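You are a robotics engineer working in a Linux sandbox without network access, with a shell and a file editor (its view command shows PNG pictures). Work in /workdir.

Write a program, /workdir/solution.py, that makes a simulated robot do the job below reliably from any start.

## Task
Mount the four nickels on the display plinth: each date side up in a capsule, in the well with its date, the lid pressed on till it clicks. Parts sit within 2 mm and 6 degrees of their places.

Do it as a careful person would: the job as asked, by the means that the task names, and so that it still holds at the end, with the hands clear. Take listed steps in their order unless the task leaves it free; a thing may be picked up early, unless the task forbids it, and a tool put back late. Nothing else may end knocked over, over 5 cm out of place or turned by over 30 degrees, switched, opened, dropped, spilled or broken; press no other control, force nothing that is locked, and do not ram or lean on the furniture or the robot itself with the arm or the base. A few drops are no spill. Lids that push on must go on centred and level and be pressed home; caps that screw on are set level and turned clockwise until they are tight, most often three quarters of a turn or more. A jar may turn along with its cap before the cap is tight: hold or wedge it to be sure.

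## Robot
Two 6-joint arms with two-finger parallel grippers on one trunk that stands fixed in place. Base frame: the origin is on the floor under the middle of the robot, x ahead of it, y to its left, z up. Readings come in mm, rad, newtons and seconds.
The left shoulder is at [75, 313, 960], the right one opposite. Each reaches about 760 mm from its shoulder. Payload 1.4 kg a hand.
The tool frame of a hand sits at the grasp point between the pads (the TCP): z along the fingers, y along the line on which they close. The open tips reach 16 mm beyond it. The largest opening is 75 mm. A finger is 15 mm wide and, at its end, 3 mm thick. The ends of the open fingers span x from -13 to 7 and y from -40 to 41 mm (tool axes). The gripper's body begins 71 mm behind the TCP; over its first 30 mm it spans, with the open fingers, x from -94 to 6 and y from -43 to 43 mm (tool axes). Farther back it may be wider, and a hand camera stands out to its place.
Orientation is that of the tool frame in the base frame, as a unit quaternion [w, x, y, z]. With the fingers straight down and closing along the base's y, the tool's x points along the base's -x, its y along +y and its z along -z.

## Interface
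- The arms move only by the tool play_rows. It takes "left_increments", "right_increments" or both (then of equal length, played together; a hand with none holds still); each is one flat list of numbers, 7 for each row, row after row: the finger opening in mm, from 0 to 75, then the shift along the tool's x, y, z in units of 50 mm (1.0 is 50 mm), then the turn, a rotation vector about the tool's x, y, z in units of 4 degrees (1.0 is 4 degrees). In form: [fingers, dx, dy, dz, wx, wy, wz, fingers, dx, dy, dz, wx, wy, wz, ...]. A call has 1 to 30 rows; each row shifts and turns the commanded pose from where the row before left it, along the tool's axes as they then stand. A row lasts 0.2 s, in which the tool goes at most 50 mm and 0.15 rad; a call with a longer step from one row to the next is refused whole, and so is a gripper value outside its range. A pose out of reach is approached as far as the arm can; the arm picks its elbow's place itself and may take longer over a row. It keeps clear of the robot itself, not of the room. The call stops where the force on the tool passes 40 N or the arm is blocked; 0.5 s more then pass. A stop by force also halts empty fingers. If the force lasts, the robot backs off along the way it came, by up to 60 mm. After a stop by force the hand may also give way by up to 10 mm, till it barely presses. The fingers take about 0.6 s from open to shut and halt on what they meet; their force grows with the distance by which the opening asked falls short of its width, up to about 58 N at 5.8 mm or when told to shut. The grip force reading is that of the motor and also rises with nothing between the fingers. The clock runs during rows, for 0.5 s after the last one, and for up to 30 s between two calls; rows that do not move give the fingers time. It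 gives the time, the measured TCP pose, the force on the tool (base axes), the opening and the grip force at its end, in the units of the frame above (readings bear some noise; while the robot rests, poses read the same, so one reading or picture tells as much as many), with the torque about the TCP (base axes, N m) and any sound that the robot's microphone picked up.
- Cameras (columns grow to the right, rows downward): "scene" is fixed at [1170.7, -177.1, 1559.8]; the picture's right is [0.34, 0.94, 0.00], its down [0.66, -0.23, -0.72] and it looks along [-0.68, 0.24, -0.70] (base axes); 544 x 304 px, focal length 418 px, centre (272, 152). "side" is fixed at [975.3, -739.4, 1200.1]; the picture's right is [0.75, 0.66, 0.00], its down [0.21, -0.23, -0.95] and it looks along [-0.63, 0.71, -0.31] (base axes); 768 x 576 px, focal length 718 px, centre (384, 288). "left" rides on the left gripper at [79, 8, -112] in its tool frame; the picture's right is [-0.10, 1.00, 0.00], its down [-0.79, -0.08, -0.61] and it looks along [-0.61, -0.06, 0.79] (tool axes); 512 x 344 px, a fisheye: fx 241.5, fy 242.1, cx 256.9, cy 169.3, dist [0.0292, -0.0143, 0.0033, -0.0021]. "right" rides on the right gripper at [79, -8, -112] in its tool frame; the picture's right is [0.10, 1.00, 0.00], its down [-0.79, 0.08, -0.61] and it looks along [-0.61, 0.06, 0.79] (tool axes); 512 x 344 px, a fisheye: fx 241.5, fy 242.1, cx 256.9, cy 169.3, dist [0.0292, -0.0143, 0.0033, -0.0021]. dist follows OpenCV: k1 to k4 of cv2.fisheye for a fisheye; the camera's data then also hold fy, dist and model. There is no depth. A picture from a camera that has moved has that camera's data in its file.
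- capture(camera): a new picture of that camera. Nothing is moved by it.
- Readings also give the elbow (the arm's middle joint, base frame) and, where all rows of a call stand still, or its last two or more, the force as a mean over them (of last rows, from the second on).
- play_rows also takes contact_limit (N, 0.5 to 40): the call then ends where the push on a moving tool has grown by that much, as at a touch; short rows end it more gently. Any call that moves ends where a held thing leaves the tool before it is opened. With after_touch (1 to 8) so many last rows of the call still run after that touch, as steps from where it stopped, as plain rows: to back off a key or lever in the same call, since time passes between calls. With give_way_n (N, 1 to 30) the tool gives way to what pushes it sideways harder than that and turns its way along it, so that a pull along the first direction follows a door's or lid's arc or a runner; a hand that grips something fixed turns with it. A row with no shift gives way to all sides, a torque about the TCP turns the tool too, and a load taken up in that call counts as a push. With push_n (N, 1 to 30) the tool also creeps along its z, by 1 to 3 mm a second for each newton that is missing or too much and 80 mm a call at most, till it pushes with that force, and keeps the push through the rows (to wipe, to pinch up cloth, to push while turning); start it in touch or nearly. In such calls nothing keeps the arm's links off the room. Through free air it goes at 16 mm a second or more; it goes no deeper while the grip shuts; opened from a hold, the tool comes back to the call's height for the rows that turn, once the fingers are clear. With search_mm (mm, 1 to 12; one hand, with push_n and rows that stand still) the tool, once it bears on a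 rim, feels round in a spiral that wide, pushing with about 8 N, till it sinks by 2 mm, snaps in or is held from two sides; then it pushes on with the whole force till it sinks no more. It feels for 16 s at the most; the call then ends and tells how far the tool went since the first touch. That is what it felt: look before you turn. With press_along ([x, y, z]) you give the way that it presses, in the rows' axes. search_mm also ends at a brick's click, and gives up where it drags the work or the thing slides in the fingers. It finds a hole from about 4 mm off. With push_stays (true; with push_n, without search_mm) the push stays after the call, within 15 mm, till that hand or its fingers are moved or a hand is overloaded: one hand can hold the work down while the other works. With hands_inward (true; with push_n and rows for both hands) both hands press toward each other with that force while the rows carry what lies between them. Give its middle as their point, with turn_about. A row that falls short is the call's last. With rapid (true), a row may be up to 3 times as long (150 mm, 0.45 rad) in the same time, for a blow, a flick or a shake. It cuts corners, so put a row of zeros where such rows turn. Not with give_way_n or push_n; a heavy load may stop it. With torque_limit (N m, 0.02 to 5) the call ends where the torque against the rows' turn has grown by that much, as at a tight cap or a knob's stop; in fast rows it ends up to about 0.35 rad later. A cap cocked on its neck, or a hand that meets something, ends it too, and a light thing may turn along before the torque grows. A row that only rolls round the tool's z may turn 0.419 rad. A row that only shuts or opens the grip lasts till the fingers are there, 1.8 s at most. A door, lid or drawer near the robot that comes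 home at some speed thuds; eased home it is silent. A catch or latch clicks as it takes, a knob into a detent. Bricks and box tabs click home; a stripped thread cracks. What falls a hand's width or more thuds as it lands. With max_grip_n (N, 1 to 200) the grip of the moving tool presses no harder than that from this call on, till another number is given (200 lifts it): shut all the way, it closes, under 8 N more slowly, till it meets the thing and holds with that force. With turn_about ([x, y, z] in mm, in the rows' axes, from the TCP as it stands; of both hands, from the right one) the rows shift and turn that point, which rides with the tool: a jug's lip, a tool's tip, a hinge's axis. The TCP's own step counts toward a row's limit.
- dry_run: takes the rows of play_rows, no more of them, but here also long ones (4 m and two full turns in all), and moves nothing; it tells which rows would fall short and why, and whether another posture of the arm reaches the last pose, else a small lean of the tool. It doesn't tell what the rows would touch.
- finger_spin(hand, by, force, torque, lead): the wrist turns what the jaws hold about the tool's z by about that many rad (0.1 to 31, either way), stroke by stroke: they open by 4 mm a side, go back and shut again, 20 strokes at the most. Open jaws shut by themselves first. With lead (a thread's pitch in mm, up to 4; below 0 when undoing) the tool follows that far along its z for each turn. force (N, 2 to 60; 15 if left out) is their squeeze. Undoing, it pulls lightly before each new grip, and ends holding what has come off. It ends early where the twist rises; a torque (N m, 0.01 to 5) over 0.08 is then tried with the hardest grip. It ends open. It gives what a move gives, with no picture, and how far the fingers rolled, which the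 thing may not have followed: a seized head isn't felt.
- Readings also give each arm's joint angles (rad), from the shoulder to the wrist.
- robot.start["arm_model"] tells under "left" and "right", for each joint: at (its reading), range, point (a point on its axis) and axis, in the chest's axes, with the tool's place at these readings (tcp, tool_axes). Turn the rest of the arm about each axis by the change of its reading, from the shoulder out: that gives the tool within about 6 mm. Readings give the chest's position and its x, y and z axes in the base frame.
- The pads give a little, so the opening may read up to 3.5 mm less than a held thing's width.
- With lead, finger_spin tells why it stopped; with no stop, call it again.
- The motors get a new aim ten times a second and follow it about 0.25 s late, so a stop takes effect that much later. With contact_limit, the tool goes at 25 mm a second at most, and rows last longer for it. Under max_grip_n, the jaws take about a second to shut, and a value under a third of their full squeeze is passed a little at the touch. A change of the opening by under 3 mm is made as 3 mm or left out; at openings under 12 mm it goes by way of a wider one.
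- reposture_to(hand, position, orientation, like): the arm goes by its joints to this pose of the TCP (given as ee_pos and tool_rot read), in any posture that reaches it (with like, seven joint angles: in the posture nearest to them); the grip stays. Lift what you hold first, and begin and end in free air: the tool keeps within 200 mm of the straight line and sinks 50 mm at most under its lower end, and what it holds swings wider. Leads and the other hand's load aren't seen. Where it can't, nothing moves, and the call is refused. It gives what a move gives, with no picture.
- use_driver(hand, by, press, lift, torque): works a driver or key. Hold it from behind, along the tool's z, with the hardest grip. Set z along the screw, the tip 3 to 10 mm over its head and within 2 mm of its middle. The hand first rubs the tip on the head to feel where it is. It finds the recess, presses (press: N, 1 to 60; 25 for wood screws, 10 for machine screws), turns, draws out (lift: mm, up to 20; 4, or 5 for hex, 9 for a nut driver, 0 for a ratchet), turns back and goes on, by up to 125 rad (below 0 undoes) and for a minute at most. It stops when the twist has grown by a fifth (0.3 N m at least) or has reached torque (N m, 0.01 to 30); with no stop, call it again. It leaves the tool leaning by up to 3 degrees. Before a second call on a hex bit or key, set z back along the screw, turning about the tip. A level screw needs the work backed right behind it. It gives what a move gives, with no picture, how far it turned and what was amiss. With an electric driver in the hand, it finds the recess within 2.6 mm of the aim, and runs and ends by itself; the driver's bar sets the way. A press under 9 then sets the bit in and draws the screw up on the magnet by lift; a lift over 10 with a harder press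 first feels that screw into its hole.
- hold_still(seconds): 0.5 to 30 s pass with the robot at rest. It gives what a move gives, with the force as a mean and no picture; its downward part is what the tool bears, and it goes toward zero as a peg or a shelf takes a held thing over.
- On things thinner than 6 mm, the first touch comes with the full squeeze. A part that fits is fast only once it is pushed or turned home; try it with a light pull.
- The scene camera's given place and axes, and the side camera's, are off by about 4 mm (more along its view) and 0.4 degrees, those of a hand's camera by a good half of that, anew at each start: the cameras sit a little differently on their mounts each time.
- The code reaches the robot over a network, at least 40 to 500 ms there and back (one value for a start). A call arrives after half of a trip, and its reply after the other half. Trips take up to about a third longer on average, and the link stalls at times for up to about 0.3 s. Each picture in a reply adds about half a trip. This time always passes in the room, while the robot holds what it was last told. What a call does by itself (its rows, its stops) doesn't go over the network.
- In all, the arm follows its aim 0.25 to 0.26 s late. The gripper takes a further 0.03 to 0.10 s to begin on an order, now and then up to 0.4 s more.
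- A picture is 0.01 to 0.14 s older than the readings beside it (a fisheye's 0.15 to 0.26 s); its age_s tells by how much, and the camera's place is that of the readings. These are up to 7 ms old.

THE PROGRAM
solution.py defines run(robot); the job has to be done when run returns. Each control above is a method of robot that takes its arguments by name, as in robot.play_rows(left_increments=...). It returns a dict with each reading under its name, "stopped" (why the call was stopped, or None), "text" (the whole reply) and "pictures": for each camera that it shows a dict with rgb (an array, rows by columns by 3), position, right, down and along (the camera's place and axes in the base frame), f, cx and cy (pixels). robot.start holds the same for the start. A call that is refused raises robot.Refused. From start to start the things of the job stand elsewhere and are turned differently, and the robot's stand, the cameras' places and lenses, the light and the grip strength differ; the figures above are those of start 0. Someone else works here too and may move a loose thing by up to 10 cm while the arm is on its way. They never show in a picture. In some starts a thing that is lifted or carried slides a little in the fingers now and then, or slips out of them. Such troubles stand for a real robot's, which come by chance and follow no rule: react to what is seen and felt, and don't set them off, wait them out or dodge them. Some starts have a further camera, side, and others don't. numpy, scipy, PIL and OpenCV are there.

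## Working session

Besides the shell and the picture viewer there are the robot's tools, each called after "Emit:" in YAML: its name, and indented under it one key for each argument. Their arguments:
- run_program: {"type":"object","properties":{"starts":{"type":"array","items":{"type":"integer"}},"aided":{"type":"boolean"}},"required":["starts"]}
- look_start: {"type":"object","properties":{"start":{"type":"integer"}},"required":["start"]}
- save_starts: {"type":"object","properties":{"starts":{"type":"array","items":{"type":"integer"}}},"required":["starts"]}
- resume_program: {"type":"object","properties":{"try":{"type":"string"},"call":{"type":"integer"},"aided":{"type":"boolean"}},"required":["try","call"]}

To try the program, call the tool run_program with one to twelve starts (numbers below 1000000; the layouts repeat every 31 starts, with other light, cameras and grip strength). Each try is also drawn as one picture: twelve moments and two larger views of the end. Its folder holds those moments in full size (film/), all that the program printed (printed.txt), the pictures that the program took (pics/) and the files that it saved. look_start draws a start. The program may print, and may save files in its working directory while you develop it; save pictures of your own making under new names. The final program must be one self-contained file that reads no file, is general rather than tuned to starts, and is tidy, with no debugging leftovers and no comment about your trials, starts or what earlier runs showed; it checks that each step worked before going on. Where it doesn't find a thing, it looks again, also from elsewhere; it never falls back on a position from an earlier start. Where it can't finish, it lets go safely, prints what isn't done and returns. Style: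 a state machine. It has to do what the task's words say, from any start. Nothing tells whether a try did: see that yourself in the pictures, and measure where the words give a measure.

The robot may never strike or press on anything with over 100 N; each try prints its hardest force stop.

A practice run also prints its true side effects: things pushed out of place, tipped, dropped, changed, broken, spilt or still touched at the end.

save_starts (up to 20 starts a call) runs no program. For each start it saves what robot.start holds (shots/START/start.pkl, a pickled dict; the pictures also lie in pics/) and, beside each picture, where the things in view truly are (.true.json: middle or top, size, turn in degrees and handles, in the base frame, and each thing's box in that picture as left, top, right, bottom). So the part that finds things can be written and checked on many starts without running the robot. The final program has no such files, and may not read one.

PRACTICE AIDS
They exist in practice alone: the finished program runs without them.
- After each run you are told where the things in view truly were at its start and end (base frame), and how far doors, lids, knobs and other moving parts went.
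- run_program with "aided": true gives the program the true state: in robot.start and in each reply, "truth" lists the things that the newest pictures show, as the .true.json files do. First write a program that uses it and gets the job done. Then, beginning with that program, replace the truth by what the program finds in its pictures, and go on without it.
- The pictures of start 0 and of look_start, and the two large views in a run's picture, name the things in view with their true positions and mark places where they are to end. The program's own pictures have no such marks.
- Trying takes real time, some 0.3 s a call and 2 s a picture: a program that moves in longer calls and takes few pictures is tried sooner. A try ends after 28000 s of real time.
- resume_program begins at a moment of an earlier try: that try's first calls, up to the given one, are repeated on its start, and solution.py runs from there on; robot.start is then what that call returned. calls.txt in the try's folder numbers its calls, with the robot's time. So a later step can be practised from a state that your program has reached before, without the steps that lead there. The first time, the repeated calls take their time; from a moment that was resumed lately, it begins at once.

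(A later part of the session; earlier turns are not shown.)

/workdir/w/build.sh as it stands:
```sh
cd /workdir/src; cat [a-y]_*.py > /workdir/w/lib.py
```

```bash
cd /workdir; sed -n 1,330p src/h_job.py
```

```text
# ------------------------------------------------------------------ the job

CARRY_HEIGHT = TABLE_HEIGHT + 58
CHECK_HEIGHT = TABLE_HEIGHT + 40
HIGH = TABLE_HEIGHT + 130
MOST_TRIM = 5.5         # an aim farther off its goal would lean on what is in the way
STROKE = 14.0           # of the plinth, between two looks
PATIENCE = 7            # setbacks in a row before a well, or the job, is given up


class Well:
    def __init__(self, seat):
        self.seat, self.coin, self.stack, self.presses = seat, None, [], 0
        self.clicked = self.closed = self.given_up = False

    def wants(self):
        return (CAPSULE, COIN, LID, None)[len(self.stack)]

    def place_for(self, kind):
        """Capsules go in the middle of the well, the rest in the middle of the capsule."""
        return np.r_[(self.seat if kind is CAPSULE else self.stack[0].place)[:2], kind.ends]


class Errand:
    """One part's way with one arm: to its well, or to a place where it can be taken up again."""

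    def __init__(self, arm, part, well, board, place):
        self.arm, self.part, self.well, self.board, self.place = arm, part, well, board, place
        self.nudges = self.searches = 0
        self.missed_at, self.pressed = None, False


class Job:
    """The state machine: each state is a method that gives the next one."""

    def __init__(self, robot):
        self.robot = robot
        self.arms = [Arm(robot, "left"), Arm(robot, "right")]
        self.boards = [Board(name) for name in ("plinth", "coin", "capsule", "lid")]
        self.plinth, self.coin_board = self.boards[:2]
        self.table = Board("table")     # carries the parts that have strayed
        self.table.pose = level(0, 0, 0)
        self.coins = list(self.coin_board.parts)
        self.wells = [Well(seat) for seat in ROW]
        self.seen = {}                  # the boards' poses as the scene camera gives them
        self.home = self.handle = self.active = self.errand = None
        self.calibrated = False
        self.slides = self.setbacks = 0     # since the job last got further

    def parts(self):
        return [part for board in self.boards + [self.table] for part in board.parts]

    # ---- moving about

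    def retract(self, arm):
        arm.travel(arm.toward(arm.pose()[:3, 3], 440), max(CARRY_HEIGHT, arm.pose()[2, 3]))
        arm.rise(TABLE_HEIGHT + 150)
        arm.realign()

    def park(self):
        arm, self.active = self.active, None
        if arm:
            self.retract(arm)
            arm.use(UPRIGHT)
            arm.move(arm.joints_for(np.array([250, arm.base[1] + 20 * arm.side, TABLE_HEIGHT + 200])))

    def ready(self, arm, stance):
        """Parks the other arm and brings this one into a stance."""
        if self.active is not arm:
            self.park()
        elif arm.stance is not stance:
            self.retract(arm)
        self.active = arm
        if arm.stance is not stance:
            away = (arm.pose()[:3, 3] - arm.base) * (1, 1, 0)
            arm.use(stance)
            arm.move(arm.joints_for(arm.base * (1, 1, 0) + away * 420 / length(away) + HIGH * UP))

    def look(self, arm, board, span=0, doubtful=None):
        """A hand's picture in which the board has been located, leaving a doubtful part aside; None if it is not there."""
        view = arm.view()
        bare = view.hidden.copy()
        if arm.held:
            view.hide(transform(inverse(arm.mount) @ frame(arm.held_at, arm.stance.level), arm.held.kind.hull()))
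        if doubtful:
            view.hide(transform(inverse(arm.camera()) @ frame(doubtful.position()), doubtful.kind.hull()), 6)
        if board is self.table:
            for other in sorted(self.boards, key=lambda other: -other.gap(arm.pose()[:3, 3])) if span else ():
                if other.gap(arm.pose()[:3, 3]) < 90:
                    locate(arm, other, view, 25 if arm.sure else 80, 6)
        elif locate(arm, board, view, span) or not span and locate(arm, board, view, 15, 3):
            note_dates(arm, board, view)
        else:
            return None
        view.hidden = bare
        return view

    def find(self, arm, board):
        """Looks for a board from high above: from several sides of where it was, then all over the table."""
        last = board.pose
        arm.rise(HIGH)
        for offset in ((0, 70, 0), (-70, 0, 0), (0, -70, 0)):
            arm.travel(last[:3, 3] + np.multiply(offset, (1, arm.side, 1)), HIGH + 20)
            if locate(arm, board, arm.view(), 150, 90 if board.labels else 44):
                return
        for y in (-150, 50, 250) if self.setbacks else ():
            board.pose = level(540, y * arm.side, flat(last)[2])
            arm.travel(board.pose[:3, 3], HIGH + 20)
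            if locate(arm, board, arm.view(), 200, 180):
                return
        board.pose = last
        raise Trouble(f"the {board.name} board is not seen")

    def visit(self, arm, board, place):
        """Brings the tip over a place of a board and sees where the board is."""
        if board is self.table and not arm.sure:
            self.visit(arm, max(self.boards, key=lambda other: arm.spare(other.pose[:3, 3])), np.zeros(3))
        for _ in range(5):
            expected, low = transform(board.pose, place), arm.sure
            arm.travel(expected, CARRY_HEIGHT if low else HIGH)
            view = self.look(arm, board, 110)
            if view is None:
                self.find(arm, board)
            elif low and length(transform(board.pose, place) - expected) < 25:
                return view
        raise Trouble(f"the {board.name} board is not seen steadily")

    def steer(self, arm, board, place, across, heights, point=None):
        """Settles until the camera sees the tip, or another point of the tool, near enough to a place of the board."""
        def near():
            miss[:] = arm.pose(point)[:3, 3] - transform(board.pose, place)
            say("MISS", miss @ board.pose[:3, :3])  # DEV
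            return length(miss[:2]) < across + slack and heights[0] - slack < miss[2] < heights[1] + slack + lands

        miss, trim = np.zeros(3), arm.trim
        for attempt in range(20):
            slack, lands = 0.04 * attempt, np.clip(0.3 * (attempt - 6), 0, 2.5) if arm.held else 0
            arm.settle(transform(board.pose, place), point)
            found = near()
            if found:
                view = self.look(arm, board)
                if view is None:
                    raise Trouble(f"the {board.name} board is no longer seen")
                found = near()
            gain = max(0.25, 0.7 / (1 + attempt)) * np.array([1, 1, not heights[0] < miss[2] < heights[1] or across > 3])
            arm.trim = np.clip(arm.trim - gain * miss, -MOST_TRIM, MOST_TRIM)
            if found:
                return view
            if attempt > 2 and length(miss) > 7:
                break
        arm.trim = trim
        raise Trouble("the hand does not settle")

    def picture(self, camera):
        reply = self.robot.capture(camera=camera)
        trace("picture", self.arms[0], reply)  # DEV
        return View(reply["pictures"][camera])

    def spare(self, position):
        return max(arm.spare(position) for arm in self.arms)

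    def well_spare(self, well):
        return self.spare(transform(self.plinth.pose, well.seat))

    # ---- states: finding things

    def survey(self):
        view = View(self.robot.start["pictures"]["scene"])
        orders = (self.boards, self.boards[:2] + self.boards[:1:-1])
        found = max((find_boards(view, view.pose, order, []) for order in orders),
                    key=lambda found: sum(score for score, _ in found.values()))
        for board, (score, pose) in found.items():
            board.pose = self.seen[board] = pose
        return self.calibrate

    def calibrate(self):
        """Finds where each hand's camera sits, with a light board behind the dark fingers."""
        for arm in sorted(self.arms, key=lambda arm: arm.spare(self.plinth.pose[:3, 3])):
            self.ready(arm, OVERHEAD)
            tries = []
            for board in sorted(self.boards[1:], key=lambda board: -arm.spare(board.pose[:3, 3])):
                arm.travel(board.pose[:3, 3], HIGH)
                tries.append(arm.calibrate())
                if tries[-1][0] > 0.8:
                    break
            arm.mount = max(tries, key=lambda found: found[0])[1]
        self.calibrated = True
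        return self.inspect

    def inspect(self):
        """Sees with a hand's camera where the plinth lies for the arms."""
        arm = max(self.arms, key=lambda arm: arm.spare(self.plinth.pose[:3, 3]))
        self.ready(arm, OVERHEAD)
        arm.opening = 75.0
        self.visit(arm, self.plinth, PLINTH_TOP * UP)
        return self.decide

    def read_dates(self):
        """Pairs each well with the coin whose label looks the same."""
        for sharpness, offset in ((0.9, 35), (1.2, -30), (1.4, 20)):
            for board, k in itertools.product((self.plinth, self.coin_board), (1, 2, 0, 3)):
                if board.dates[k][0] < sharpness:
                    place = board.labels[k] + (0, offset, 0)
                    arm = max(self.arms, key=lambda arm: min(arm.spare(transform(board.pose, place)), 0) + (arm is self.active))
                    self.ready(arm, OVERHEAD)
                    arm.opening = 75.0
                    self.visit(arm, board, place)
            order, lead = pair_dates(self.plinth, self.coin_board)
            if lead > 0.15:
                for well, k in zip(self.wells, order):
                    well.coin = self.coins[k]
                return self.decide
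        raise Trouble("the dates cannot be read")

    # ---- states: choosing the next step

    def decide(self):
        self.errand = None
        for arm in self.arms:
            arm.measure_reach()
        waiting = self.waiting()
        say("DECIDE", [round(arm.reach) for arm in self.arms], [round(self.well_spare(well)) for well in self.wells])  # DEV
        if not waiting:
            return self.finish
        least = -9 if self.slides or any(well.stack for well in waiting) else 0
        astray = self.home is not None and leeway(self.home, *flat(self.seen[self.plinth])) < 3
        work = [well for well in waiting if well is not self.handle or not (astray or self.well_spare(well) < least)]
        if not work or any(self.well_spare(well) < least for well in work):
            return self.slide
        if self.wells[0].coin is None:
            return self.read_dates
        options = [option for well in work for option in self.options(well)]
        if not options:
            work[0].given_up = self.setbacks > 2
            raise Trouble(f"no {work[0].wants().name} is within reach")
        self.errand = min(options, key=lambda option: option[0])[1]
        return self.pick if self.errand.well.wants() else self.press

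    def waiting(self):
        return [well for well in self.wells if not (well.closed or well.given_up)]

    def reaching(self, position):
        """The arms that reach a position with ease, else the one that just does."""
        return [arm for arm in self.arms if arm.spare(position) >= np.clip(self.spare(position), -RESERVE, 0)]

    def options(self, well):
        """The errands that bring the well's next part to it or nearer, each with its rank."""
        kind, workers = well.wants(), self.reaching(transform(self.plinth.pose, well.seat))
        if kind is None:
            for arm in workers:
                yield (-1, arm is not self.active), Errand(arm, well.stack[-1], well, self.plinth, well.place_for(LID))
        for part in self.parts():
            if part.kind is not kind or part.board is self.plinth or kind is COIN and part is not well.coin or any(
                    other.place[2] + other.kind.hollow > part.place[2] + 1 for other in part.board.parts_at(part.place) if other is not part):
                continue
            for arm in self.reaching(part.position()):
                ease = (arm is not self.active, self.well_spare(well), -arm.spare(part.position()))
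                if arm in workers:
                    yield (part.board.name == kind.name, *ease), Errand(arm, part, well, self.plinth, well.place_for(kind))
                    continue
                for seat in ROW:
                    shared = min(other.spare(transform(self.coin_board.pose, seat)) for other in self.arms)
                    below = self.coin_board.parts_at(seat)
                    if shared > 0 and (not below or kind is not COIN and all(other.kind is COIN for other in below)):
                        top = PEDESTAL_TOP + sum(other.kind.height for other in below)
                        yield (2 + len(below), *ease, -shared), Errand(arm, part, well, self.coin_board, seat + (top - kind.hollow) * UP)

    # ---- states: handling parts

    def pick(self):
        arm, part = self.errand.arm, self.errand.part
        kind, board = part.kind, part.board
        say("PICK", kind.name, arm.hand, board.name, part.place, "spare", arm.spare(part.position()))  # DEV
        self.ready(arm, OVERHEAD)
        arm.opening = kind.gape
        view = self.visit(arm, board, part.place)
        seen = scan(arm, part, view, 25) if board is self.table else sight(arm, part, view)
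        if arm.spare(part.position()) < -RESERVE:
            raise Trouble(f"the {kind.name} is out of reach")
        seen |= sight(arm, part, self.steer(arm, board, part.place + (kind.height + 7) * UP, 4, (-4, 4)))
        for again in (True, True, False) if seen and board is not self.table else (False,):
            if board is self.table:
                sight(arm, part, self.steer(arm, board, part.place + 3 * UP, 1.2, (-3, 3)))
                arm.touch(part.position(), 1.5)
                part.place[2] = arm.pose()[2, 3] - TABLE_HEIGHT
            else:
                sight(arm, part, self.steer(arm, board, part.place + kind.grip * UP, 1.5, (-1.0, 0.6)))
            arm.grip(0, max_grip_n=20)
            arm.held_at = transform(inverse(arm.pose((0, 0, 0))), part.position()) * (1, 0, 1)
            say("HELD", arm.stance.level.T @ (arm.held_at - arm.tip), arm.read("opening"), truth(part))  # DEV
            if arm.grips(kind) and not (again and arm.held_height() + kind.grip > 2):
                arm.held, arm.clicked, self.errand.well.presses = part, False, 0
                board.parts.remove(part)
                arm.rise(CARRY_HEIGHT)
                return self.put
            arm.grip(kind.gape)
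        board.parts.remove(part)
        self.errand.missed_at = part.position()
        raise Trouble(f"the {kind.name} is not gripped")

    def put(self):
        errand = self.errand
        arm, part, board, place = errand.arm, errand.part, errand.board, errand.place
        mounts = board is self.plinth
        release = np.r_[place[:2], part.kind.released + arm.held_height() if mounts else place[2] + 0.7]
        say("PUT", part.kind.name, arm.hand, board.name, release, "spare", arm.spare(transform(board.pose, place)))  # DEV
        self.ready(arm, OVERHEAD)
        release = release + inject(self)  # DEV
        sight_held(arm, self.visit(arm, board, place))
        if arm.spare(transform(board.pose, place)) < -RESERVE and board is not part.board:
            self.setbacks += 1
            return self.put_back
        sight_held(arm, self.steer(arm, board, release + 9 * UP, 4, (-4, 4), arm.held_at))
        self.steer(arm, board, release, 0.6 if mounts else 1.2, (-2.0, 1.0), arm.held_at)
        arm.held = None
        part.lay(board, place)
        arm.grip(part.kind.gape)
        arm.rise(CHECK_HEIGHT)
        return self.check

    def put_back(self):
        errand = self.errand
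        self.errand = Errand(errand.arm, errand.part, errand.well, errand.part.board, errand.part.place)
        return self.put

    def check(self):
        """Sees whether the part that was let go lies in its seat."""
        errand = self.errand
```

```bash
cd /workdir; sed -n 331,605p src/h_job.py
```

```text
        arm, part, board, well = errand.arm, errand.part, errand.board, errand.well
        self.ready(arm, OVERHEAD)
        arm.opening = part.kind.gape
        near = length(arm.pose()[:3, 3] - part.position()) < 45
        view = near and self.look(arm, board, doubtful=part) or self.visit(arm, board, part.place)
        in_capsule = board is self.plinth and part.kind is COIN
        if in_capsule and sight(arm, well.stack[0], view):
            errand.place = well.place_for(COIN)
        gone = in_capsule and looks_empty(arm, well.stack[0], view)
        seen = not gone and (sight(arm, part, view) or scan(arm, part, view, 14))
        off = length((part.place - errand.place)[:2])
        say("CHECK", part.kind.name, seen, part.place - errand.place, truth(part))  # DEV
        well.stack = [other for other in well.stack if other is not part]
        well.clicked |= arm.clicked and part.kind is LID and board is self.plinth
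        if gone or not (seen or in_capsule or errand.searches or well.clicked):
            board.parts.remove(part)
            errand.missed_at = part.position()
            raise Trouble(f"the {part.kind.name} is not seen in its place")
        if board is self.plinth:
            allowed = part.kind.snug + 0.2 * self.setbacks + (0.8 if errand.nudges else 0)
            sits = well.clicked or off < allowed and well.presses < 2 and (seen or errand.nudges or self.setbacks > 3)
            if sits or errand.nudges > 3 and off < 2.5:
                well.stack.append(part)
                well.closed = errand.pressed
                if well.closed or part.kind is not LID:
                    self.slides = self.setbacks = 0
                return self.decide
            if in_capsule and errand.nudges < 4 and off < 10:
                return self.nudge
        if board is self.plinth or off > 7:
            board.parts.remove(part)
            part.lay(self.table, part.position() - TABLE_HEIGHT * UP)
            raise Trouble(f"the {part.kind.name} does not sit in its place")
        return self.decide

    def nudge(self):
        """Rubs a coin that may lie askew toward its seat, with the shut fingertips on its middle."""
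        errand = self.errand
        arm, coin = errand.arm, errand.part
        errand.nudges += 1
        arm.opening = 3.0
        self.steer(arm, self.plinth, coin.place + (COIN.height + 8) * UP, 2, (-2.5, 2.5))
        middle = coin.position() + COIN.height * UP
        gap = (transform(self.plinth.pose, errand.place) - middle) * (1, 1, 0)
        way = gap / max(length(gap), 0.5)
        arm.touch(middle, 2)
        aim = arm.exert(arm.joints_for(arm.pose()[:3, 3] + gap + way), way - 2 * UP)
        arm.play([*np.linspace(arm.aim, aim, 7), aim])
        say("NUDGE", gap, arm.pose()[:3, 3] - middle)  # DEV
        arm.rise(CHECK_HEIGHT)
        arm.grip(COIN.gape)
        coin.place = (coin.place + errand.place) / 2 if length(gap) > 3 else errand.place
        return self.check

    def press(self):
        """Presses the lid home with the shut fingertips, harder until it clicks."""
        arm, well = self.errand.arm, self.errand.well
        top = well.place_for(LID) + LID.height * UP
        if arm is not self.active or length(arm.pose()[:3, 3] - transform(self.plinth.pose, top)) > 40:
            self.ready(arm, OVERHEAD)
            self.visit(arm, self.plinth, top)
        arm.opening, arm.clicked = 3.0, well.clicked
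        well.presses += 1
        self.steer(arm, self.plinth, top + 7 * UP, 1.5, (-2.5, 2.5))
        joints = arm.joints_for(transform(self.plinth.pose, top))
        way = 0.4 * arm.pose()[:3, 2] * (1, 1, 0) - UP
        for force in (1, 6, 10, 13, 16, 19, 22):
            aim = arm.exert(joints, force * way)
            arm.play(arm.ramp([aim], 6) + [aim])
            if arm.clicked and force > 12:
                break
        say("PRESS", force, arm.clicked, (1e3 * (arm.aim - arm.joints())).round())  # DEV
        arm.move(joints, pace=10)
        arm.rise(CHECK_HEIGHT)
        if not arm.clicked:
            raise Trouble("the lid does not click")
        well.clicked, self.errand.pressed = True, True
        arm.grip(LID.gape)
        return self.check

    # ---- states: sliding the plinth

    def overview(self):
        """Parks the arms and follows the boards with the scene camera. The plinth's own place moves with it when another moves it."""
        self.park()
        view = self.picture("scene")
        for board in self.boards:
            poses = (follow(view, board, self.seen[board], span, turn) for span, turn in ((25, 6), (140, 44), (400, 180)))
            pose = next((pose for pose in poses if pose is not None), None)
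            if pose is None:
                continue
            if board is self.plinth and self.home is not None and apart(pose, self.seen[board]) > 25:
                self.home = self.home + flat(pose) - flat(self.seen[board])
            if apart(pose, board.pose) > 40:
                board.pose = pose
            self.seen[board] = pose
        return view

    def slide(self):
        """Slides the plinth to where the arms reach the wells that wait; if they can, near its own place."""
        plinth = self.plinth
        self.slides += 1
        room = Room(self.overview(), self.seen)
        self.home = room.start if self.home is None else self.home
        offset = room.start - flat(plinth.pose)
        circles = [(arm.base[:2] + offset[:2], arm.reach) for arm in self.arms]
        waiting = self.waiting()
        empty = [well for well in waiting if not plinth.parts_at(well.seat)]
        if not empty:
            raise Trouble("no empty well is left to hold the plinth by")
        need = Need([well.seat for well in waiting], circles, self.home, True)
        margin, goal = room.best_pose(need)
        if margin < 6 and len(waiting) > 1:
            self.handle = self.handle or max(empty, key=lambda well: self.spare(transform(level(*self.home), well.seat)))
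            need = Need([well.seat for well in waiting if well is not self.handle], circles, self.home, False)
            margin, goal = room.best_pose(need)
        say("SLIDE", margin, (goal - room.start) * (1, 1, 57.3), "offset", offset)  # DEV
        if margin < -5 or self.slides > 8:
            raise Trouble("the plinth cannot be slid into reach")
        pinch, stance = self.choose_pinch(empty, [level(*pose - offset) for pose in np.linspace(room.start, goal, 7)], room)
        arm = pinch.arm
        self.ready(arm, stance)
        arm.opening = pinch.width + 20
        self.visit(arm, plinth, pinch.place)
        self.steer(arm, plinth, pinch.place + 16 * UP, 4, (-4, 4))
        self.steer(arm, plinth, pinch.place + 6 * UP, 2.5, (-2, 2))
        arm.touch(transform(plinth.pose, pinch.place), 1.5)
        arm.grip(0, max_grip_n=45)
        say("PINCH", arm.hand, pinch.place, pinch.width, np.degrees(stance.tilt), stance.roll, arm.read("opening"))  # DEV
        try:
            self.tow(arm, pinch, goal, lambda pose: need.margin(*pose) > min(margin - 2, 9))
            arm.move(arm.now(), pace=10)
            arm.grip(pinch.width + 14)
        except (Trouble, self.robot.Refused) as trouble:
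            print(f"The hold on the plinth ended early: {trouble}")
            say("TOW", trouble)  # DEV
            arm.grip(arm.read("opening") + 14)
        arm.rise(CARRY_HEIGHT)
        home, self.home = self.home, None
        self.overview()
        self.home, plinth.pose = home, level(*flat(self.seen[plinth]) - offset)
        say("SLID", need.margin(*flat(self.seen[plinth])), leeway(home, *flat(self.seen[plinth])))  # DEV
        return self.slide if need.margin(*flat(self.seen[plinth])) < min(margin - 5, 4) else self.inspect

    def choose_pinch(self, empty, path, room):
        """The hold that lasts longest along the path, and the stance that takes it."""
        best = ((0,), None, None)
        for arm, well, tilt in itertools.product(self.arms, empty, (42, 46, 36)):
            for side in [(0, -1, 0)] + [(np.sign(well.seat[0]), 0, 0)] * (well in self.wells[::len(ROW) - 1]):
                pinch = Pinch(arm, well.seat, np.array(side, float), self.plinth)
                stances = list(itertools.takewhile(bool, (pinch.stance(pose, tilt) for pose in path)))
                if len(stances) > 1 and room.gap_at(transform(level(*room.start), pinch.outside)) > 0:
                    merit = (len(stances), pinch.width > 20, tilt == 42, -abs(stances[0].roll))
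                    best = max(best, (merit, pinch, stances[0]), key=lambda option: option[0])
        if best[1] is None:
            raise Trouble("the plinth is out of reach")
        return best[1:]

    def tow(self, arm, pinch, goal, enough):
        """Draws the held plinth straight toward goal, stroke by stroke, until it is far enough or the arm cannot follow."""
        def left():
            gap = goal - flat(self.seen[self.plinth])
            return np.r_[gap[:2], GYRATION * wrap(gap[2])]

        plinth, pull, whole, height, blind = self.plinth, 4.0, left(), arm.pose()[2, 3], 0
        for _ in range(int(length(whole) / 7) + 8):
            before, seen, hand = left(), self.seen[plinth], arm.pose()
            if enough(flat(seen)) or length(before) < 3 or blind > 3 or not -7 < arm.read("opening") - pinch.width < 4:
                break
            step = before - whole * max(0, (before @ whole / length(whole) - STROKE) / length(whole))
            way = step / length(step)
            target = level(*flat(plinth.pose) + step / (1, 1, GYRATION)) @ inverse(plinth.pose) @ hand
            joints = arm.chain.solve(frame((*target[:2, 3], height), tool_turn(heading(target[:3, 2]), arm.stance.tilt)),
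                                     arm.now(), arm.tip)
            if joints is None or not arm.chain.allows(joints - arm.bias, 0.2):
                break
            force = pull * way * (1, 1, 0)
            torque = (pull * GYRATION * way[2] + np.cross(plinth.pose[:3, 3] - hand[:3, 3], force)[2]) * UP
            aim = arm.exert(joints, force - 0.7 * UP, torque)
            arm.play(arm.ramp([aim], 8) + [aim])
            carried = [level(*pose[:2, 3], heading(pose[:3, 2])) for pose in (arm.pose(), hand)]
            expected = level(*flat(seen) + flat(carried[0] @ inverse(carried[1]) @ plinth.pose) - flat(plinth.pose))
            view = self.picture("scene")
            for hull in arm.limbs():
                view.hide(transform(inverse(view.pose), hull))
            found = follow(view, plinth, expected, 22, 10)
            self.seen[plinth], blind = (expected, blind + 1) if found is None else (found, 0)
            plinth.pose = level(*flat(plinth.pose) + flat(self.seen[plinth]) - flat(seen))
            say("TOW", pull, step, before - left(), "blind", blind, (flat(expected) - flat(self.seen[plinth])) * (1, 1, 80),  # DEV
                "z", arm.pose()[2, 3] - height, (1e3 * (arm.aim - arm.joints())).round())  # DEV
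            pull = np.clip(pull + 0.08 * (step - (before - left())) @ way + 0.4 * (length(before - left()) < 2), 2, 8.5)

    # ---- states: after trouble

    def recover(self):
        """Gets the hand free, then takes the work up again or gives it up."""
        arm, errand = self.active, self.errand
        if arm:
            if arm.held and not arm.grips(arm.held.kind):
                errand.missed_at, arm.held = arm.pose(arm.held_at)[:3, 3], None
            if not arm.held and arm.read("opening") > 8:
                arm.grip(min(75, arm.read("opening") + 10))
            arm.rise(max(CARRY_HEIGHT, arm.pose()[2, 3]))
            if arm.adrift:
                self.retract(arm)
        holds = arm and arm.held
        if self.setbacks > PATIENCE:
            if errand is None or errand.well.given_up:
                return self.finish
            errand.well.given_up, self.setbacks = True, 0
            return self.put_back if holds else self.decide
        if self.setbacks % 2 == 0 or errand is None:
            self.overview()
        if holds:
            return self.put
        if errand is None:
            return self.inspect if self.calibrated else self.calibrate
        if errand.part not in self.parts():
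            return self.seek if errand.searches < 2 else self.decide
        return self.check if errand.part.board is errand.board is not self.table else self.decide

    def seek(self):
        """Looks for a part that has gone astray: around where it was missed, then farther out."""
        errand = self.errand
        arm, part, missed_at = errand.arm, errand.part, errand.missed_at
        errand.searches += 1
        self.ready(arm, OVERHEAD)
        arm.opening = 75.0
        known = [(other.board, other.place, other.kind) for other in self.parts()]
        known += [(self.boards[-1], seat + (LID.waits + 1) * UP, COIN) for seat in SQUARE]     # posts as wide as a coin
        views = [(0, 0, 70)] + [(70 * np.cos(angle), 70 * np.sin(angle), 110) for angle in np.radians(np.arange(0, 360, 60))]
        for *offset, span in views:
            arm.travel(missed_at + (*offset, 0), HIGH - 30)
            view = self.look(arm, self.table, span)
            for board, place, kind in known:
                view.hide(transform(inverse(arm.camera()) @ board.pose @ frame(place), kind.hull()), 2)
            stray = Part(part.kind, self.table, (*missed_at[:2] + offset, BOARD_TOP))
            if scan(arm, stray, view, span):
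                say("FOUND", stray.place, truth(stray))  # DEV
                for board, place, within in ((errand.board, errand.place, 9), (part.board, part.place, 4)):
                    there = transform(inverse(board.pose), stray.position())
                    if board is not self.table and length((there - place)[:2]) < within and there[2] > place[2] - 8:
                        part.lay(board, (*there[:2], place[2]))
                        return self.check if board is errand.board else self.decide
                part.lay(self.table, stray.place)
                return self.decide
        if length((missed_at - transform(errand.board.pose, errand.place))[:2]) < 12:
            part.lay(errand.board, errand.place)
            return self.check
        raise Trouble(f"the {part.kind.name} is not found")

    # ---- states: the end

    def finish(self):
        """Lays down what a hand may still hold, and clears the hands."""
        arm = self.active
        if arm and arm.held:
            self.retract(arm)
            arm.touch(arm.pose()[:3, 3] * (1, 1, 0) + (TABLE_HEIGHT + 10) * UP, 2)
            kind, arm.held = arm.held.kind, None
            arm.grip(kind.gape)
            arm.rise(CARRY_HEIGHT)
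        self.park()
        say("DONE")  # DEV
        return None

    def report(self):
        for number, well in enumerate(self.wells, 1):
            if not well.closed:
                lack = f"has no {well.wants().name}" if well.wants() else "has a lid that is not pressed home"
                print(f"Not done: well {number} {lack}.")
        if self.home is not None and leeway(self.home, *flat(self.seen[self.plinth])) < 0:
            print("Not done: the plinth is not back in its place.")
        if all(well.closed for well in self.wells):
            print("All four nickels are mounted.")
```

View /workdir/start0/pics/000_scene.png

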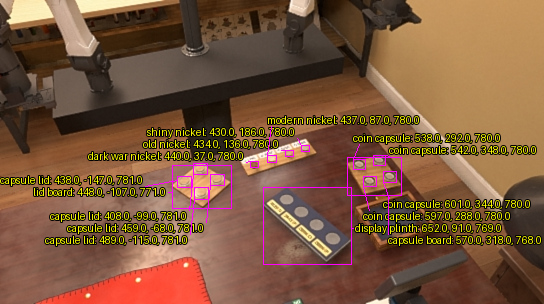

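```bash
cd /workdir; cat w/p5.py w/p6.py w/hook0.py w/hook.py; cat w/ed.py w/e.sh w/f.sh w/mv.py w/sh.py w/common.py; ls runs; ls shots/0 shots/0/pics; cat shots/0/pics/*scene.true.json | head -c 3500
```

```text
from off import *
from common import start
import time
def setup(s):
    R=type('R',(),{'start':start(s)});arms=[Arm(R,'left'),Arm(R,'right')];Bs=[Board(n) for n in('plinth','coin','capsule','lid')];P=Bs[0]
    v=View(R.start['pictures']['scene'])
    f=max((find_boards(v,v.pose,o,[]) for o in(Bs,[Bs[k] for k in(0,1,3,2)])),key=lambda f:sum(x[0] for x in f.values()))
    poses={b:follow(v,b,f[b][1],10,6) for b in Bs};poses={b:f[b][1] if p is None else p for b,p in poses.items()}
    x,y,a=pickle.load(open('lays.pkl','rb'))[s%31]['plinth'];off=poses[P][:3,3]-(x,y,760)
    for b in Bs:b.pose=frame(-off)@poses[b]
    return arms,Bs,v,poses,off
def one(s):
    arms,Bs,v,poses,off=S[s];P=Bs[0]
    circles=[(a.base+off,a.reach) for a in arms];home=flat(poses[P]);o=f'{s:2} '
    sp=[max(r-length((transform(poses[P],w)-b)[:2]) for b,r in circles) for w in ROW]
    if min(sp)>0: return o+f'stay {min(sp):.0f} R {circles[0][1]:.0f}',[home-np.r_[off[:2],0]]
    room=Room(v,poses);fm=lambda m,g:f'm{m:.0f} {(g-home)[:2].round()} {np.degrees(g-home)[2]:.0f} '
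    m,g=room.best_pose(Need(ROW,circles,home,True));o+=f'{np.round(sp)} home '+fm(m,g)
    m,g=room.best_pose(Need(ROW,circles,home,False));o+=' any '+fm(m,g)
    return o,[home-np.r_[off[:2],0],g-np.r_[off[:2],0]]
if __name__=='__main__':
    from multiprocessing import Pool
    import os
    if not os.path.exists('setups.pkl'):
        S=Pool(2).map(lambda_ := None or setup,[]) or [setup(s) for s in range(31)]
        for x in S:
            for a in x[0]:a.robot=None;a.reading={k:v for k,v in a.reading.items() if k!='pictures'}
        pickle.dump(S,open('setups.pkl','wb'))
    S=pickle.load(open('setups.pkl','rb'))
    r=list(Pool(2).imap(one,range(31)))
    print('\n'.join(x[0] for x in r));pickle.dump([x[1] for x in r],open('plans.pkl','wb'))
from p5 import *
S=pickle.load(open('setups.pkl','rb'));PL=pickle.load(open('plans.pkl','rb'))
def elbow(arm,p,pose,tilt):
    st=p.stance(pose,tilt)
    if st is None:return None
    j=arm.solve(transform(pose,p.place),st);return None if j is None else j[2]
for s in range(31):
    if len(PL[s])<2:continue
    arms,Bs,v,poses,off=S[s];P=Bs[0];out={}
    for a in arms:
        for k,side in [(0,(0,-1,0)),(1,(0,-1,0)),(2,(0,-1,0)),(3,(0,-1,0)),(1,(-1,0,0)),(2,(1,0,0))]:
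            p=Pinch(a,ROW[k],np.array(side,float),P)
            for tl in(42,46):
                es=list(itertools.takewhile(lambda e:e is not None,(elbow(a,p,level(*g),tl) for g in np.linspace(PL[s][0],PL[s][1],7))))
                if es: out.setdefault(round(p.width),[]).append((min(len(es),7),round(min(min(es),.9),2),-tl,a.hand[0]+str(k)))
    print(s,(PL[s][1]-PL[s][0]).round(1),{w:max(o) for w,o in sorted(out.items())})
MAXT=1
def stop(job,state): return False
def approach(job,arm,pinch,stance,gape=20):
    plinth=job.plinth
    job.ready(arm, stance); arm.opening = pinch.width + gape
    job.visit(arm, plinth, pinch.place)
    job.steer(arm, plinth, pinch.place + 16 * UP, 4, (-4, 4))
    job.steer(arm, plinth, pinch.place + 6 * UP, 2.5, (-2, 2))
    job.rel=inverse(arm.camera())@plinth.pose
    arm.touch(transform(plinth.pose, pinch.place), 1.5)
def prep(job):
    arm=job.arms[1];job.pinch=Pinch(arm,ROW[3],np.array([0,-1.,0]),job.plinth)
    approach(job,arm,job.pinch,job.pinch.stance(job.plinth.pose,46))
    return job.exp
def rel(job,arm):
    view=arm.view();fit,job.rel=fit_board(arm,job.plinth,view,[job.rel],True)
    tip=inverse(arm.mount@job.rel)@frame(arm.tip)
    t=TRUTH[0];t=t['things'] if isinstance(t,dict) else t;p=[x for x in t if 'plinth' in x['name']][0]
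    job.plinth.pose=arm.pose()@inverse(tip);job.plinth.pose=level(*flat(job.plinth.pose))
    return f"tip {tip[:3,3].round(1)} yaw {np.degrees(heading(tip[:3,2])):.1f} tilt {np.degrees(np.arccos(-tip[2,2])):.1f} lean {np.degrees(tip[2,1]):.1f} sh {fit.share:.2f} op {arm.read('opening')} T {p['centre'][:2]} {p['yaw']} {p.get('tilt')}"
def wrench(arm,q0):
    J=arm.chain.forward(arm.now(),arm.tip)[1];lag=arm.aim-arm.joints()
    tau=(lag-FRICTION*np.clip((arm.joints()-q0)/.002,-1,1))/FRICTION;M=(J.T/(STIFFNESS*FRICTION)[:,None])[:,[0,1,2,5]]
    return np.linalg.lstsq(M,tau)[0]
def stroke(job,arm,step,pull,down):
    plinth=job.plinth;hand=arm.pose();way=step/length(step)
    target = level(*flat(plinth.pose) + step / (1, 1, GYRATION)) @ inverse(plinth.pose) @ hand
    joints = arm.chain.solve(frame((*target[:2, 3], hand[2,3]), tool_turn(heading(target[:3, 2]), arm.stance.tilt)), arm.now(), arm.tip)
    force = pull * way * (1, 1, 0)
    torque = (pull * GYRATION * way[2] + np.cross(plinth.pose[:3, 3] - hand[:3, 3], force)[2]) * UP
    aim = arm.exert(joints, force - down * UP, torque);q0=arm.joints()
    arm.play(arm.ramp([aim], 8) + [aim])
    return wrench(arm,q0)
MAXT=1
def stop(job,state): return False
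def approach(job,arm,pinch,stance,gape=20):
    plinth=job.plinth
    job.ready(arm, stance); arm.opening = pinch.width + gape
    job.visit(arm, plinth, pinch.place)
    job.steer(arm, plinth, pinch.place + 16 * UP, 4, (-4, 4))
    job.steer(arm, plinth, pinch.place + 6 * UP, 2.5, (-2, 2))
    job.rel=inverse(arm.camera())@plinth.pose
    arm.touch(transform(plinth.pose, pinch.place), 1.5)
def prep(job):
    arm=job.arms[1];job.pinch=Pinch(arm,ROW[3],np.array([0,-1.,0]),job.plinth)
    approach(job,arm,job.pinch,job.pinch.stance(job.plinth.pose,46))
    return job.exp
def rel(job,arm):
    view=arm.view();fit,job.rel=fit_board(arm,job.plinth,view,[job.rel],True)
    tip=inverse(arm.mount@job.rel)@frame(arm.tip)
    t=TRUTH[0];t=t['things'] if isinstance(t,dict) else t;p=[x for x in t if 'plinth' in x['name']][0]
    job.plinth.pose=arm.pose()@inverse(tip);job.plinth.pose=level(*flat(job.plinth.pose))
    return f"tip {tip[:3,3].round(1)} yaw {np.degrees(heading(tip[:3,2])):.1f} tilt {np.degrees(np.arccos(-tip[2,2])):.1f} lean {np.degrees(tip[2,1]):.1f} sh {fit.share:.2f} op {arm.read('opening')} T {p['centre'][:2]} {p['yaw']} {p.get('tilt')}"
def wrench(arm,q0):
    J=arm.chain.forward(arm.now(),arm.tip)[1];lag=arm.aim-arm.joints()
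    tau=(lag-FRICTION*np.clip((arm.joints()-q0)/.002,-1,1))/FRICTION;M=(J.T/(STIFFNESS*FRICTION)[:,None])[:,[0,1,2,5]]
    return np.linalg.lstsq(M,tau)[0]
def stroke(job,arm,step,pull,down):
    plinth=job.plinth;hand=arm.pose();way=step/length(step)
    target = level(*flat(plinth.pose) + step / (1, 1, GYRATION)) @ inverse(plinth.pose) @ hand
    joints = arm.chain.solve(frame((*target[:2, 3], hand[2,3]), tool_turn(heading(target[:3, 2]), arm.stance.tilt)), arm.now(), arm.tip)
    force = pull * way * (1, 1, 0)
    torque = (pull * GYRATION * way[2] + np.cross(plinth.pose[:3, 3] - hand[:3, 3], force)[2]) * UP
    aim = arm.exert(joints, force - down * UP, torque);q0=arm.joints()
    arm.play(arm.ramp([aim], 8) + [aim])
    return wrench(arm,q0)
def exp(job):
    arm=job.arms[1];first=True
    for G,down in ((45,2.5),(20,2.5),(10,2.5),(58,2.5)):
        if not first: approach(job,arm,job.pinch,job.pinch.stance(job.plinth.pose,46))
        first=False
        say("X G",G,down,rel(job,arm));arm.grip(0,max_grip_n=G);say("X  gripped",rel(job,arm))
        try:
            for sg in(-1,1):
                for k in range(5):
                    W=stroke(job,arm,sg*np.array([4.,0,7]),min(3.5+k*.7,5),down);say("X ",sg,W.round(1),rel(job,arm))
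            arm.move(arm.now(),pace=10);arm.grip(job.pinch.width+14)
        except Trouble as t:
            say("X  popped",str(t)[:60]);arm.grip(arm.read("opening") + 14)
        arm.rise(CARRY_HEIGHT)
        if arm.adrift: job.retract(arm)
Job.prep=prep;Job.exp=exp;STATE='exp'
def sub(f,a,b,n=1):
    f='/workdir/src/'+f; s=open(f).read()
    assert s.count(a)>=1,(f,a)
    assert n==0 or s.count(a)==n,(f,a,s.count(a))
    open(f,'w').write(s.replace(a,b))
def between(f,a,b,new):
    f='/workdir/src/'+f; s=open(f).read()
    i=s.index(a); j=s.index(b,i) if b else len(s)
    open(f,'w').write(s[:i]+new+s[j:])
# events of a run: sh w/e.sh RUNPREFIX [pattern]
for d in /workdir/runs/$1*; do echo "== $d"; awk '/^  picture/{n=$2;next} /^@/{c=$2;next} /^MISS/{m++;l=$0;next} /^  (play|reposture)/{if($0~/stopped|heard/){sub(/lag.*\] F/,"F");print "   " substr($0,1,200)};next} /^  /{if($0~/^  (locate|sight|held|follow|calibrate|surprise|restless)/)next} {if(m){$0=$0 " (" m " " substr(l,5) ")"};m=0;gsub(/  +/," ");gsub(/\[ /,"[");print "@" c "/" n " " $0}' $d/out.txt | grep -a "${2:-.}" | cut -c1-220; done
sh /workdir/w/e.sh $1 | grep -av "DECIDE\|  scan\|PICK [a-z]* [a-z]* \(cap\|coin\|lid\)\|PUT\|DATES\|INJECT None\|dropped for\|HELD.*z 2[01].0 tilt 0\|heard: snap\|^@.* TOW [0-9]" | sed 's/truth/T/;s/ spare.*//;s/np.float64//g;s/\(\.[0-9]\)[0-9]*/\1/g;s/coin capsule/cap/;s/capsule lid/lid/' | cut -c1-${2:-130}
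# when did things truly move: python mv.py RUN regex
import sys,re,glob,pickle
L=pickle.load(open(sorted(glob.glob(f'/workdir/runs/{sys.argv[1]}*'),key=len)[0]+'/log.pkl','rb'));last={}
for e in L:
    if e['kind']=='picture' and e['reply'].get('truth'):
        t=e['reply']['truth'];t=t['things'] if isinstance(t,dict) else t
        for x in t:
            if re.search(sys.argv[2],x['name']):
                v=(*x['centre'],x['yaw'],x.get('tilt') or 0);o=last.get(x['name'])
                if o is None or max(abs(a-b) for a,b in zip(v,o))>1.5: print(e['n'],e['t'],x['name'],*[round(k) for k in v]);last[x['name']]=v
# montage of logged pictures: python sh.py RUN crop scale cols idx...
import sys,glob,pickle,cv2,numpy as np
from off import load
L=[e for e in load(sys.argv[1]) if e['kind']=='picture']
crop={'full':(0,344,0,512),'top':(0,230,0,512),'tip':(85,185,197,317),'mid':(50,200,157,357)}[sys.argv[2]];sc=float(sys.argv[3]);cols=int(sys.argv[4]);T=[]
idx=[]
for a in sys.argv[5:]:
    idx+=list(range(*map(int,a.split(':')))) if ':' in a else [int(a)]
for i in idx:
    p=list(L[i]['reply']['pictures'].values())[0];im=cv2.resize(p['rgb'][crop[0]:crop[1],crop[2]:crop[3],::-1],None,fx=sc,fy=sc,interpolation=cv2.INTER_CUBIC)
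    cv2.putText(im,str(i),(3,14),0,.5,(0,255,0));T.append(im)
while len(T)%cols:T.append(T[0]*0)
cv2.imwrite('/workdir/w/m.png',np.vstack([np.hstack(T[i:i+cols]) for i in range(0,len(T),cols)]))
import json,glob,pickle,numpy as np
def truth(s):
    T={}
    for f in glob.glob(f'/workdir/shots/{s}/pics/*.true.json'):
        for t in json.load(open(f))['things']:
            T[(t['name'],tuple(t['centre']))]=t
    return list(T.values())
def layout(s):
    T={}
    for k in (s%31,s%31+31):
        for t in truth(k): T[(t['name'],tuple(t['centre']))]=t
    return list(T.values())
def start(s): return pickle.load(open(f'/workdir/shots/{s}/start.pkl','rb'))
003_start1
004_start1
005_start1
006_start1
007_start1
008_start1
009_start1
010_start1
011_start1
012_start1
012_start22
013_start1
013_start22
014_start22
015_start22
016_start1
016_start22
017_start22
018_start0
019_start0
020_start2
021_start2
022_start2
023_start2
024_start2
025_start2
026_start10
026_start2
026_start3
026_start8
027_start2
028_start124
028_start138
028_start146
028_start152
030_start32
030_start47
030_start55
030_start60
031_start217
031_start220
031_start222
031_start223
031_start225
031_start230
031_start235
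031_start247
032_start247
033_start247
shots/0:
pics
start.pkl

shots/0/pics:
000_left.json
000_left.png
000_left.true.json
000_right.json
000_right.png
000_right.true.json
000_scene.json
000_scene.png
000_scene.true.json
000_side.json
000_side.png
000_side.true.json
{"time_s": 0.0, "things": [{"name": "display plinth", "centre": [652.0, 91.0, 769.0], "size": [210.0, 80.0, 18.0], "yaw": 22.0, "tilt": 0, "foot_top_z": [760.0, 778.0], "box": [263, 187, 351, 264]}, {"name": "coin capsule", "centre": [542.0, 348.0, 780.0], "size": [31.0, 31.0, 6.0], "yaw": -94.0, "tilt": 0, "foot_top_z": [777.0, 783.0], "box": [373, 155, 385, 165]}, {"name": "old nickel", "centre": [434.0, 136.0, 780.0], "size": [21.0, 21.0, 2.0], "yaw": -116.0, "tilt": 0, "foot_top_z": [779.0, 781.0], "box": [285, 150, 293, 156]}, {"name": "coin capsule", "centre": [538.0, 292.0, 780.0], "size": [31.0, 31.0, 6.0], "yaw": -94.0, "tilt": 0, "foot_top_z": [777.0, 783.0], "box": [353, 159, 365, 169]}, {"name": "dark war nickel", "centre": [440.0, 37.0, 780.0], "size": [21.0, 21.0, 2.0], "yaw": -91.0, "tilt": 0, "foot_top_z": [779.0, 781.0], "box": [250, 161, 258, 167]}, {"name": "coin capsule", "centre": [601.0, 344.0, 780.0], "size": [31.0, 31.0, 6.0], "yaw": -94.0, "tilt": 0, "foot_top_z": [777.0, 783.0], "box": [383, 171, 396, 182]}, {"name": "shiny nickel", "centre": [430.0, 186.0, 780.0], "size": [21.0, 21.0, 2.0], "yaw": -66.0, "tilt": 0, "foot_top_z": [779.0, 781.0], "box": [301, 145, 309, 151]}, {"name": "coin capsule", "centre": [597.0, 288.0, 780.0], "size": [31.0, 31.0, 6.0], "yaw": -94.0, "tilt": 0, "foot_top_z": [777.0, 783.0], "box": [363, 176, 376, 186]}, {"name": "modern nickel", "centre": [437.0, 87.0, 780.0], "size": [21.0, 21.0, 2.0], "yaw": -41.0, "tilt": 0, "foot_top_z": [779.0, 781.0], "box":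 [267, 155, 276, 162]}, {"name": "capsule lid", "centre": [408.0, -99.0, 781.0], "size": [35.0, 35.0, 4.0], "yaw": -58.0, "tilt": 0, "foot_top_z": [779.0, 783.0], "box": [193, 163, 207, 174]}, {"name": "capsule lid", "centre": [438.0, -147.0, 781.0], "size": [35.0, 35.0, 4.0], "yaw": -58.0, "tilt": 0, "foot_top_z": [779.0, 783.0], "box": [177, 176, 191, 187]}, {"name": "capsule lid", "centre": [459.0, -68.0, 781.0], "size": [35.0, 35.0, 4.0], "yaw": -58.0, "tilt": 0, "foot_top_z": [779.0, 783.0], "box": [210, 174, 224, 185]}, {"name": "capsule lid", "centre": [489.0, -115.0, 781.0], "size": [35.0, 35.0, 4.0], "yaw": -58.0, "tilt": 0, "foot_top_z": [779.0, 783.0], "box": [194, 187, 208, 199]}, {"name": "lid board", "centre": [448.0, -107.0, 771.0], "size": [100.0, 110.0, 22.0], "yaw": -58.0, "tilt": 0, "foot_top_z": [760.0, 782.0], "box": [172, 165, 231, 208]}, {"name": "capsule board", "centre": [570.0, 318.0, 768.0], "size": [100.0, 110.0, 17.0], "yaw": -94.0, "tilt": 0, "foot_top_z": [760.0, 777.0], "box": [347, 157, 401, 195]}]}
```

```bash
cd /workdir/w; sh build.sh; cat off.py; time python p5.py; python p6.py
```

```text
# offline helpers on logged runs
import sys,glob,pickle;sys.path.insert(0,'/workdir/w')
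from lib import *
def load(run):
    L=pickle.load(open(sorted(glob.glob(f'/workdir/runs/{run}*'),key=len)[0]+'/log.pkl','rb'))
    for e in L:
        for p in e.get('reply',{}).get('pictures',{}).values():
            if p['rgb'].ndim<3:p['rgb']=cv2.imdecode(p['rgb'],1)
    return L
def masked(e,held=None,level=None):
    v=View(list(e['reply']['pictures'].values())[0])
    for hull in [(h+(0,e['opening']/2,0))*(1,s,1) for h in FINGER_HULLS for s in(-1,1)]+[BODY_HULL]: v.hide(transform(inverse(e['mount']),hull))
    if held: v.hide(transform(inverse(e['mount'])@frame(held[1],level),{'capsule':CAPSULE,'coin':COIN,'lid':LID}[held[0]].hull()))
    return v
def pairs(L):
    out={}
    for e in L:
        if e['kind']=='picture': p=e
        if e['kind']=='locate': out[p['n']]=(p,e)
    return out
def draw(v,fit,k=0,sc=3,box=None):
    im=cv2.resize(np.clip(v.lens['rgb'][...,::-1]*1.0,0,255).astype(np.uint8),None,fx=sc,fy=sc,interpolation=cv2.INTER_CUBIC)
    px,out,st,vis=fit.found[k]
    for p,o,s,w,r in zip(px,out,st,vis,fit.residual):
        if w: cv2.circle(im,tuple(((p+o*r+.5)*sc).round().astype(int).tolist()),1,(0,255,0) if abs(r)<.7 and s>0 else (0,0,255),-1)
    return im if box is None else im[box[0]*sc:box[1]*sc,box[2]*sc:box[3]*sc]
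 0 [ 23. -13. -51. -90.] home m-3 [-52.  12.] 30  any m12 [-76.  24.] 21 
 1 stay 66 R 588
 2 [ -23.  -62. -102. -144.] home m-25 [-72. -20.] -48  any m12 [-108.  -12.] -60 
 3 [-63. -29.   3.  33.] home m7 [-40. -12.] -24  any m12 [-44. -16.] -24 
 4 [-47.  -8.  30.  65.] home m12 [-36.  -8.] -21  any m12 [-56. -20.] 0 
 5 [ 61.  23. -17. -58.] home m8 [-40.  12.] 24  any m12 [-28.   0.] 39 
 6 [-39. -14.   7.  25.] home m12 [-36.  -4.] -12  any m12 [-48.  -4.] -3 
 7 [-31.  19.  69. 118.] home m12 [-32.  16.] -18  any m12 [-28.  52.] 0 
 8 [ 39.  -1. -43. -85.] home m-19 [-28. -20.] 42  any m9 [-40. -60.] 87 
 9 [-32. -15.  13.  38.] home m12 [-36.  12.] 6  any m12 [-44.  12.] 0 
10 stay 4 R 588
11 [-27. -48. -72. -63.] home m-7 [-52.  20.] -27  any m9 [-80.  16.] -6 
12 [-138. -101.  -54.   -5.] home m-18 [-64. -24.] -42  any m12 [-88. -36.] -45 
13 [ 16. -14. -47. -82.] home m-1 [-36.  36.] 30  any m12 [-36.  24.] 45 
14 [-100.  -55.  -12.   30.] home m-12 [-56.  24.] 36  any m9 [-48.  12.] -75 
15 [  39.   -8.  -56. -104.] home m-17 [-64.  12.] -42  any m12 [-60.   8.] -72 
16 stay 88 R 588
17 stay 23 R 588
18 [-65. -73. -82. -53.] home m-16 [-64. -16.] 12  any m12 [-92. -24.] 12 
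19 [105.  69.  32.  -8.] home m12 [-12.  -8.] -9  any m12 [-12.  -8.] -9 
20 [-88. -49.  -4.  44.] home m-12 [-48. -36.] -36  any m12 [-36. -20.] -69 
21 [-79. -37.   3.  41.] home m-7 [-56. -12.] 30  any m12 [-96.   4.] 0 
22 stay 88 R 588
23 [-70. -38.  -7.  21.] home m3 [-44.  16.] 27  any m12 [-52.  20.] 27 
24 stay 31 R 588
25 stay 114 R 588
26 [-16.  29.  72. 115.] home m12 [-16.  -4.] -15  any m12 [-16.  -4.] -15 
27 stay 3 R 588
28 [-84. -99. -81. -59.] home m-25 [-72.  12.] 9  any m12 [ -96. -144.] -3 
29 stay 32 R 588
30 [-144.  -94.  -44.    6.] home m-34 [-68. -16.] -54  any m10 [-80.  -4.] -81 
0 [-76.   24.    0.4] {36: (7, 0.9, -42, 'r0'), 64: (7, 0.9, -42, 'l1')}
2 [-108.  -12.   -1.] {36: (7, 0.9, -46, 'l0'), 64: (7, np.float64(0.71), -46, 'r1')}
3 [-44.  -16.   -0.4] {36: (7, 0.9, -42, 'l3'), 64: (7, 0.9, -42, 'r2')}
4 [-56. -20.   0.] {36: (7, 0.9, -42, 'r3'), 64: (7, 0.9, -42, 'r2')}
5 [-28.    0.    0.7] {36: (7, np.float64(0.73), -46, 'r0'), 64: (7, 0.9, -42, 'l1')}
6 [-48.   -4.   -0.1] {36: (7, 0.9, -42, 'l3'), 64: (7, 0.9, -42, 'r2')}
7 [-28.  52.   0.] {36: (7, 0.9, -42, 'l3'), 64: (7, 0.9, -42, 'r2')}
8 [-40.  -60.    1.5] {36: (6, 0.9, -46, 'r0'), 64: (6, 0.9, -46, 'l1')}
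9 [-44.  12.   0.] {36: (7, 0.9, -42, 'r3'), 64: (7, 0.9, -42, 'r2')}
11 [-80.   16.   -0.1] {64: (7, 0.9, -42, 'l1')}
12 [-88.  -36.   -0.8] {36: (7, 0.9, -42, 'l3'), 64: (7, np.float64(0.87), -46, 'r2')}
13 [-36.   24.    0.8] {36: (7, 0.9, -42, 'r0'), 64: (7, 0.9, -42, 'l1')}
14 [-48.   12.   -1.3] {36: (7, 0.9, -42, 'l3'), 64: (7, 0.9, -46, 'r2')}
15 [-60.    8.   -1.3] {36: (6, np.float64(0.67), -46, 'l2'), 64: (7, np.float64(0.81), -46, 'l1')}
18 [-92.  -24.    0.2] {64: (7, 0.9, -46, 'r1')}
19 [-12.   -8.   -0.2] {36: (7, 0.9, -42, 'r3'), 64: (7, 0.9, -42, 'r1')}
20 [-36.  -20.   -1.2] {36: (7, 0.9, -42, 'l3'), 64: (7, np.float64(0.81), -46, 'r2')}
21 [-96.   4.   0.] {36: (7, 0.9, -42, 'r3'), 64: (7, 0.9, -42, 'l2')}
23 [-52.   20.    0.5] {36: (7, 0.9, -42, 'r3'), 64: (7, 0.9, -42, 'l2')}
26 [-16.   -4.   -0.3] {36: (7, 0.9, -42, 'r3'), 64: (7, 0.9, -42, 'r2')}
28 [ -96.  -144.    -0.1] {64: (7, np.float64(0.83), -46, 'r2')}
30 [-80.   -4.   -1.4] {36: (4, 0.9, -46, 'r3')}
real	0m8.114s
user	0m13.538s
sys	0m2.185s
```

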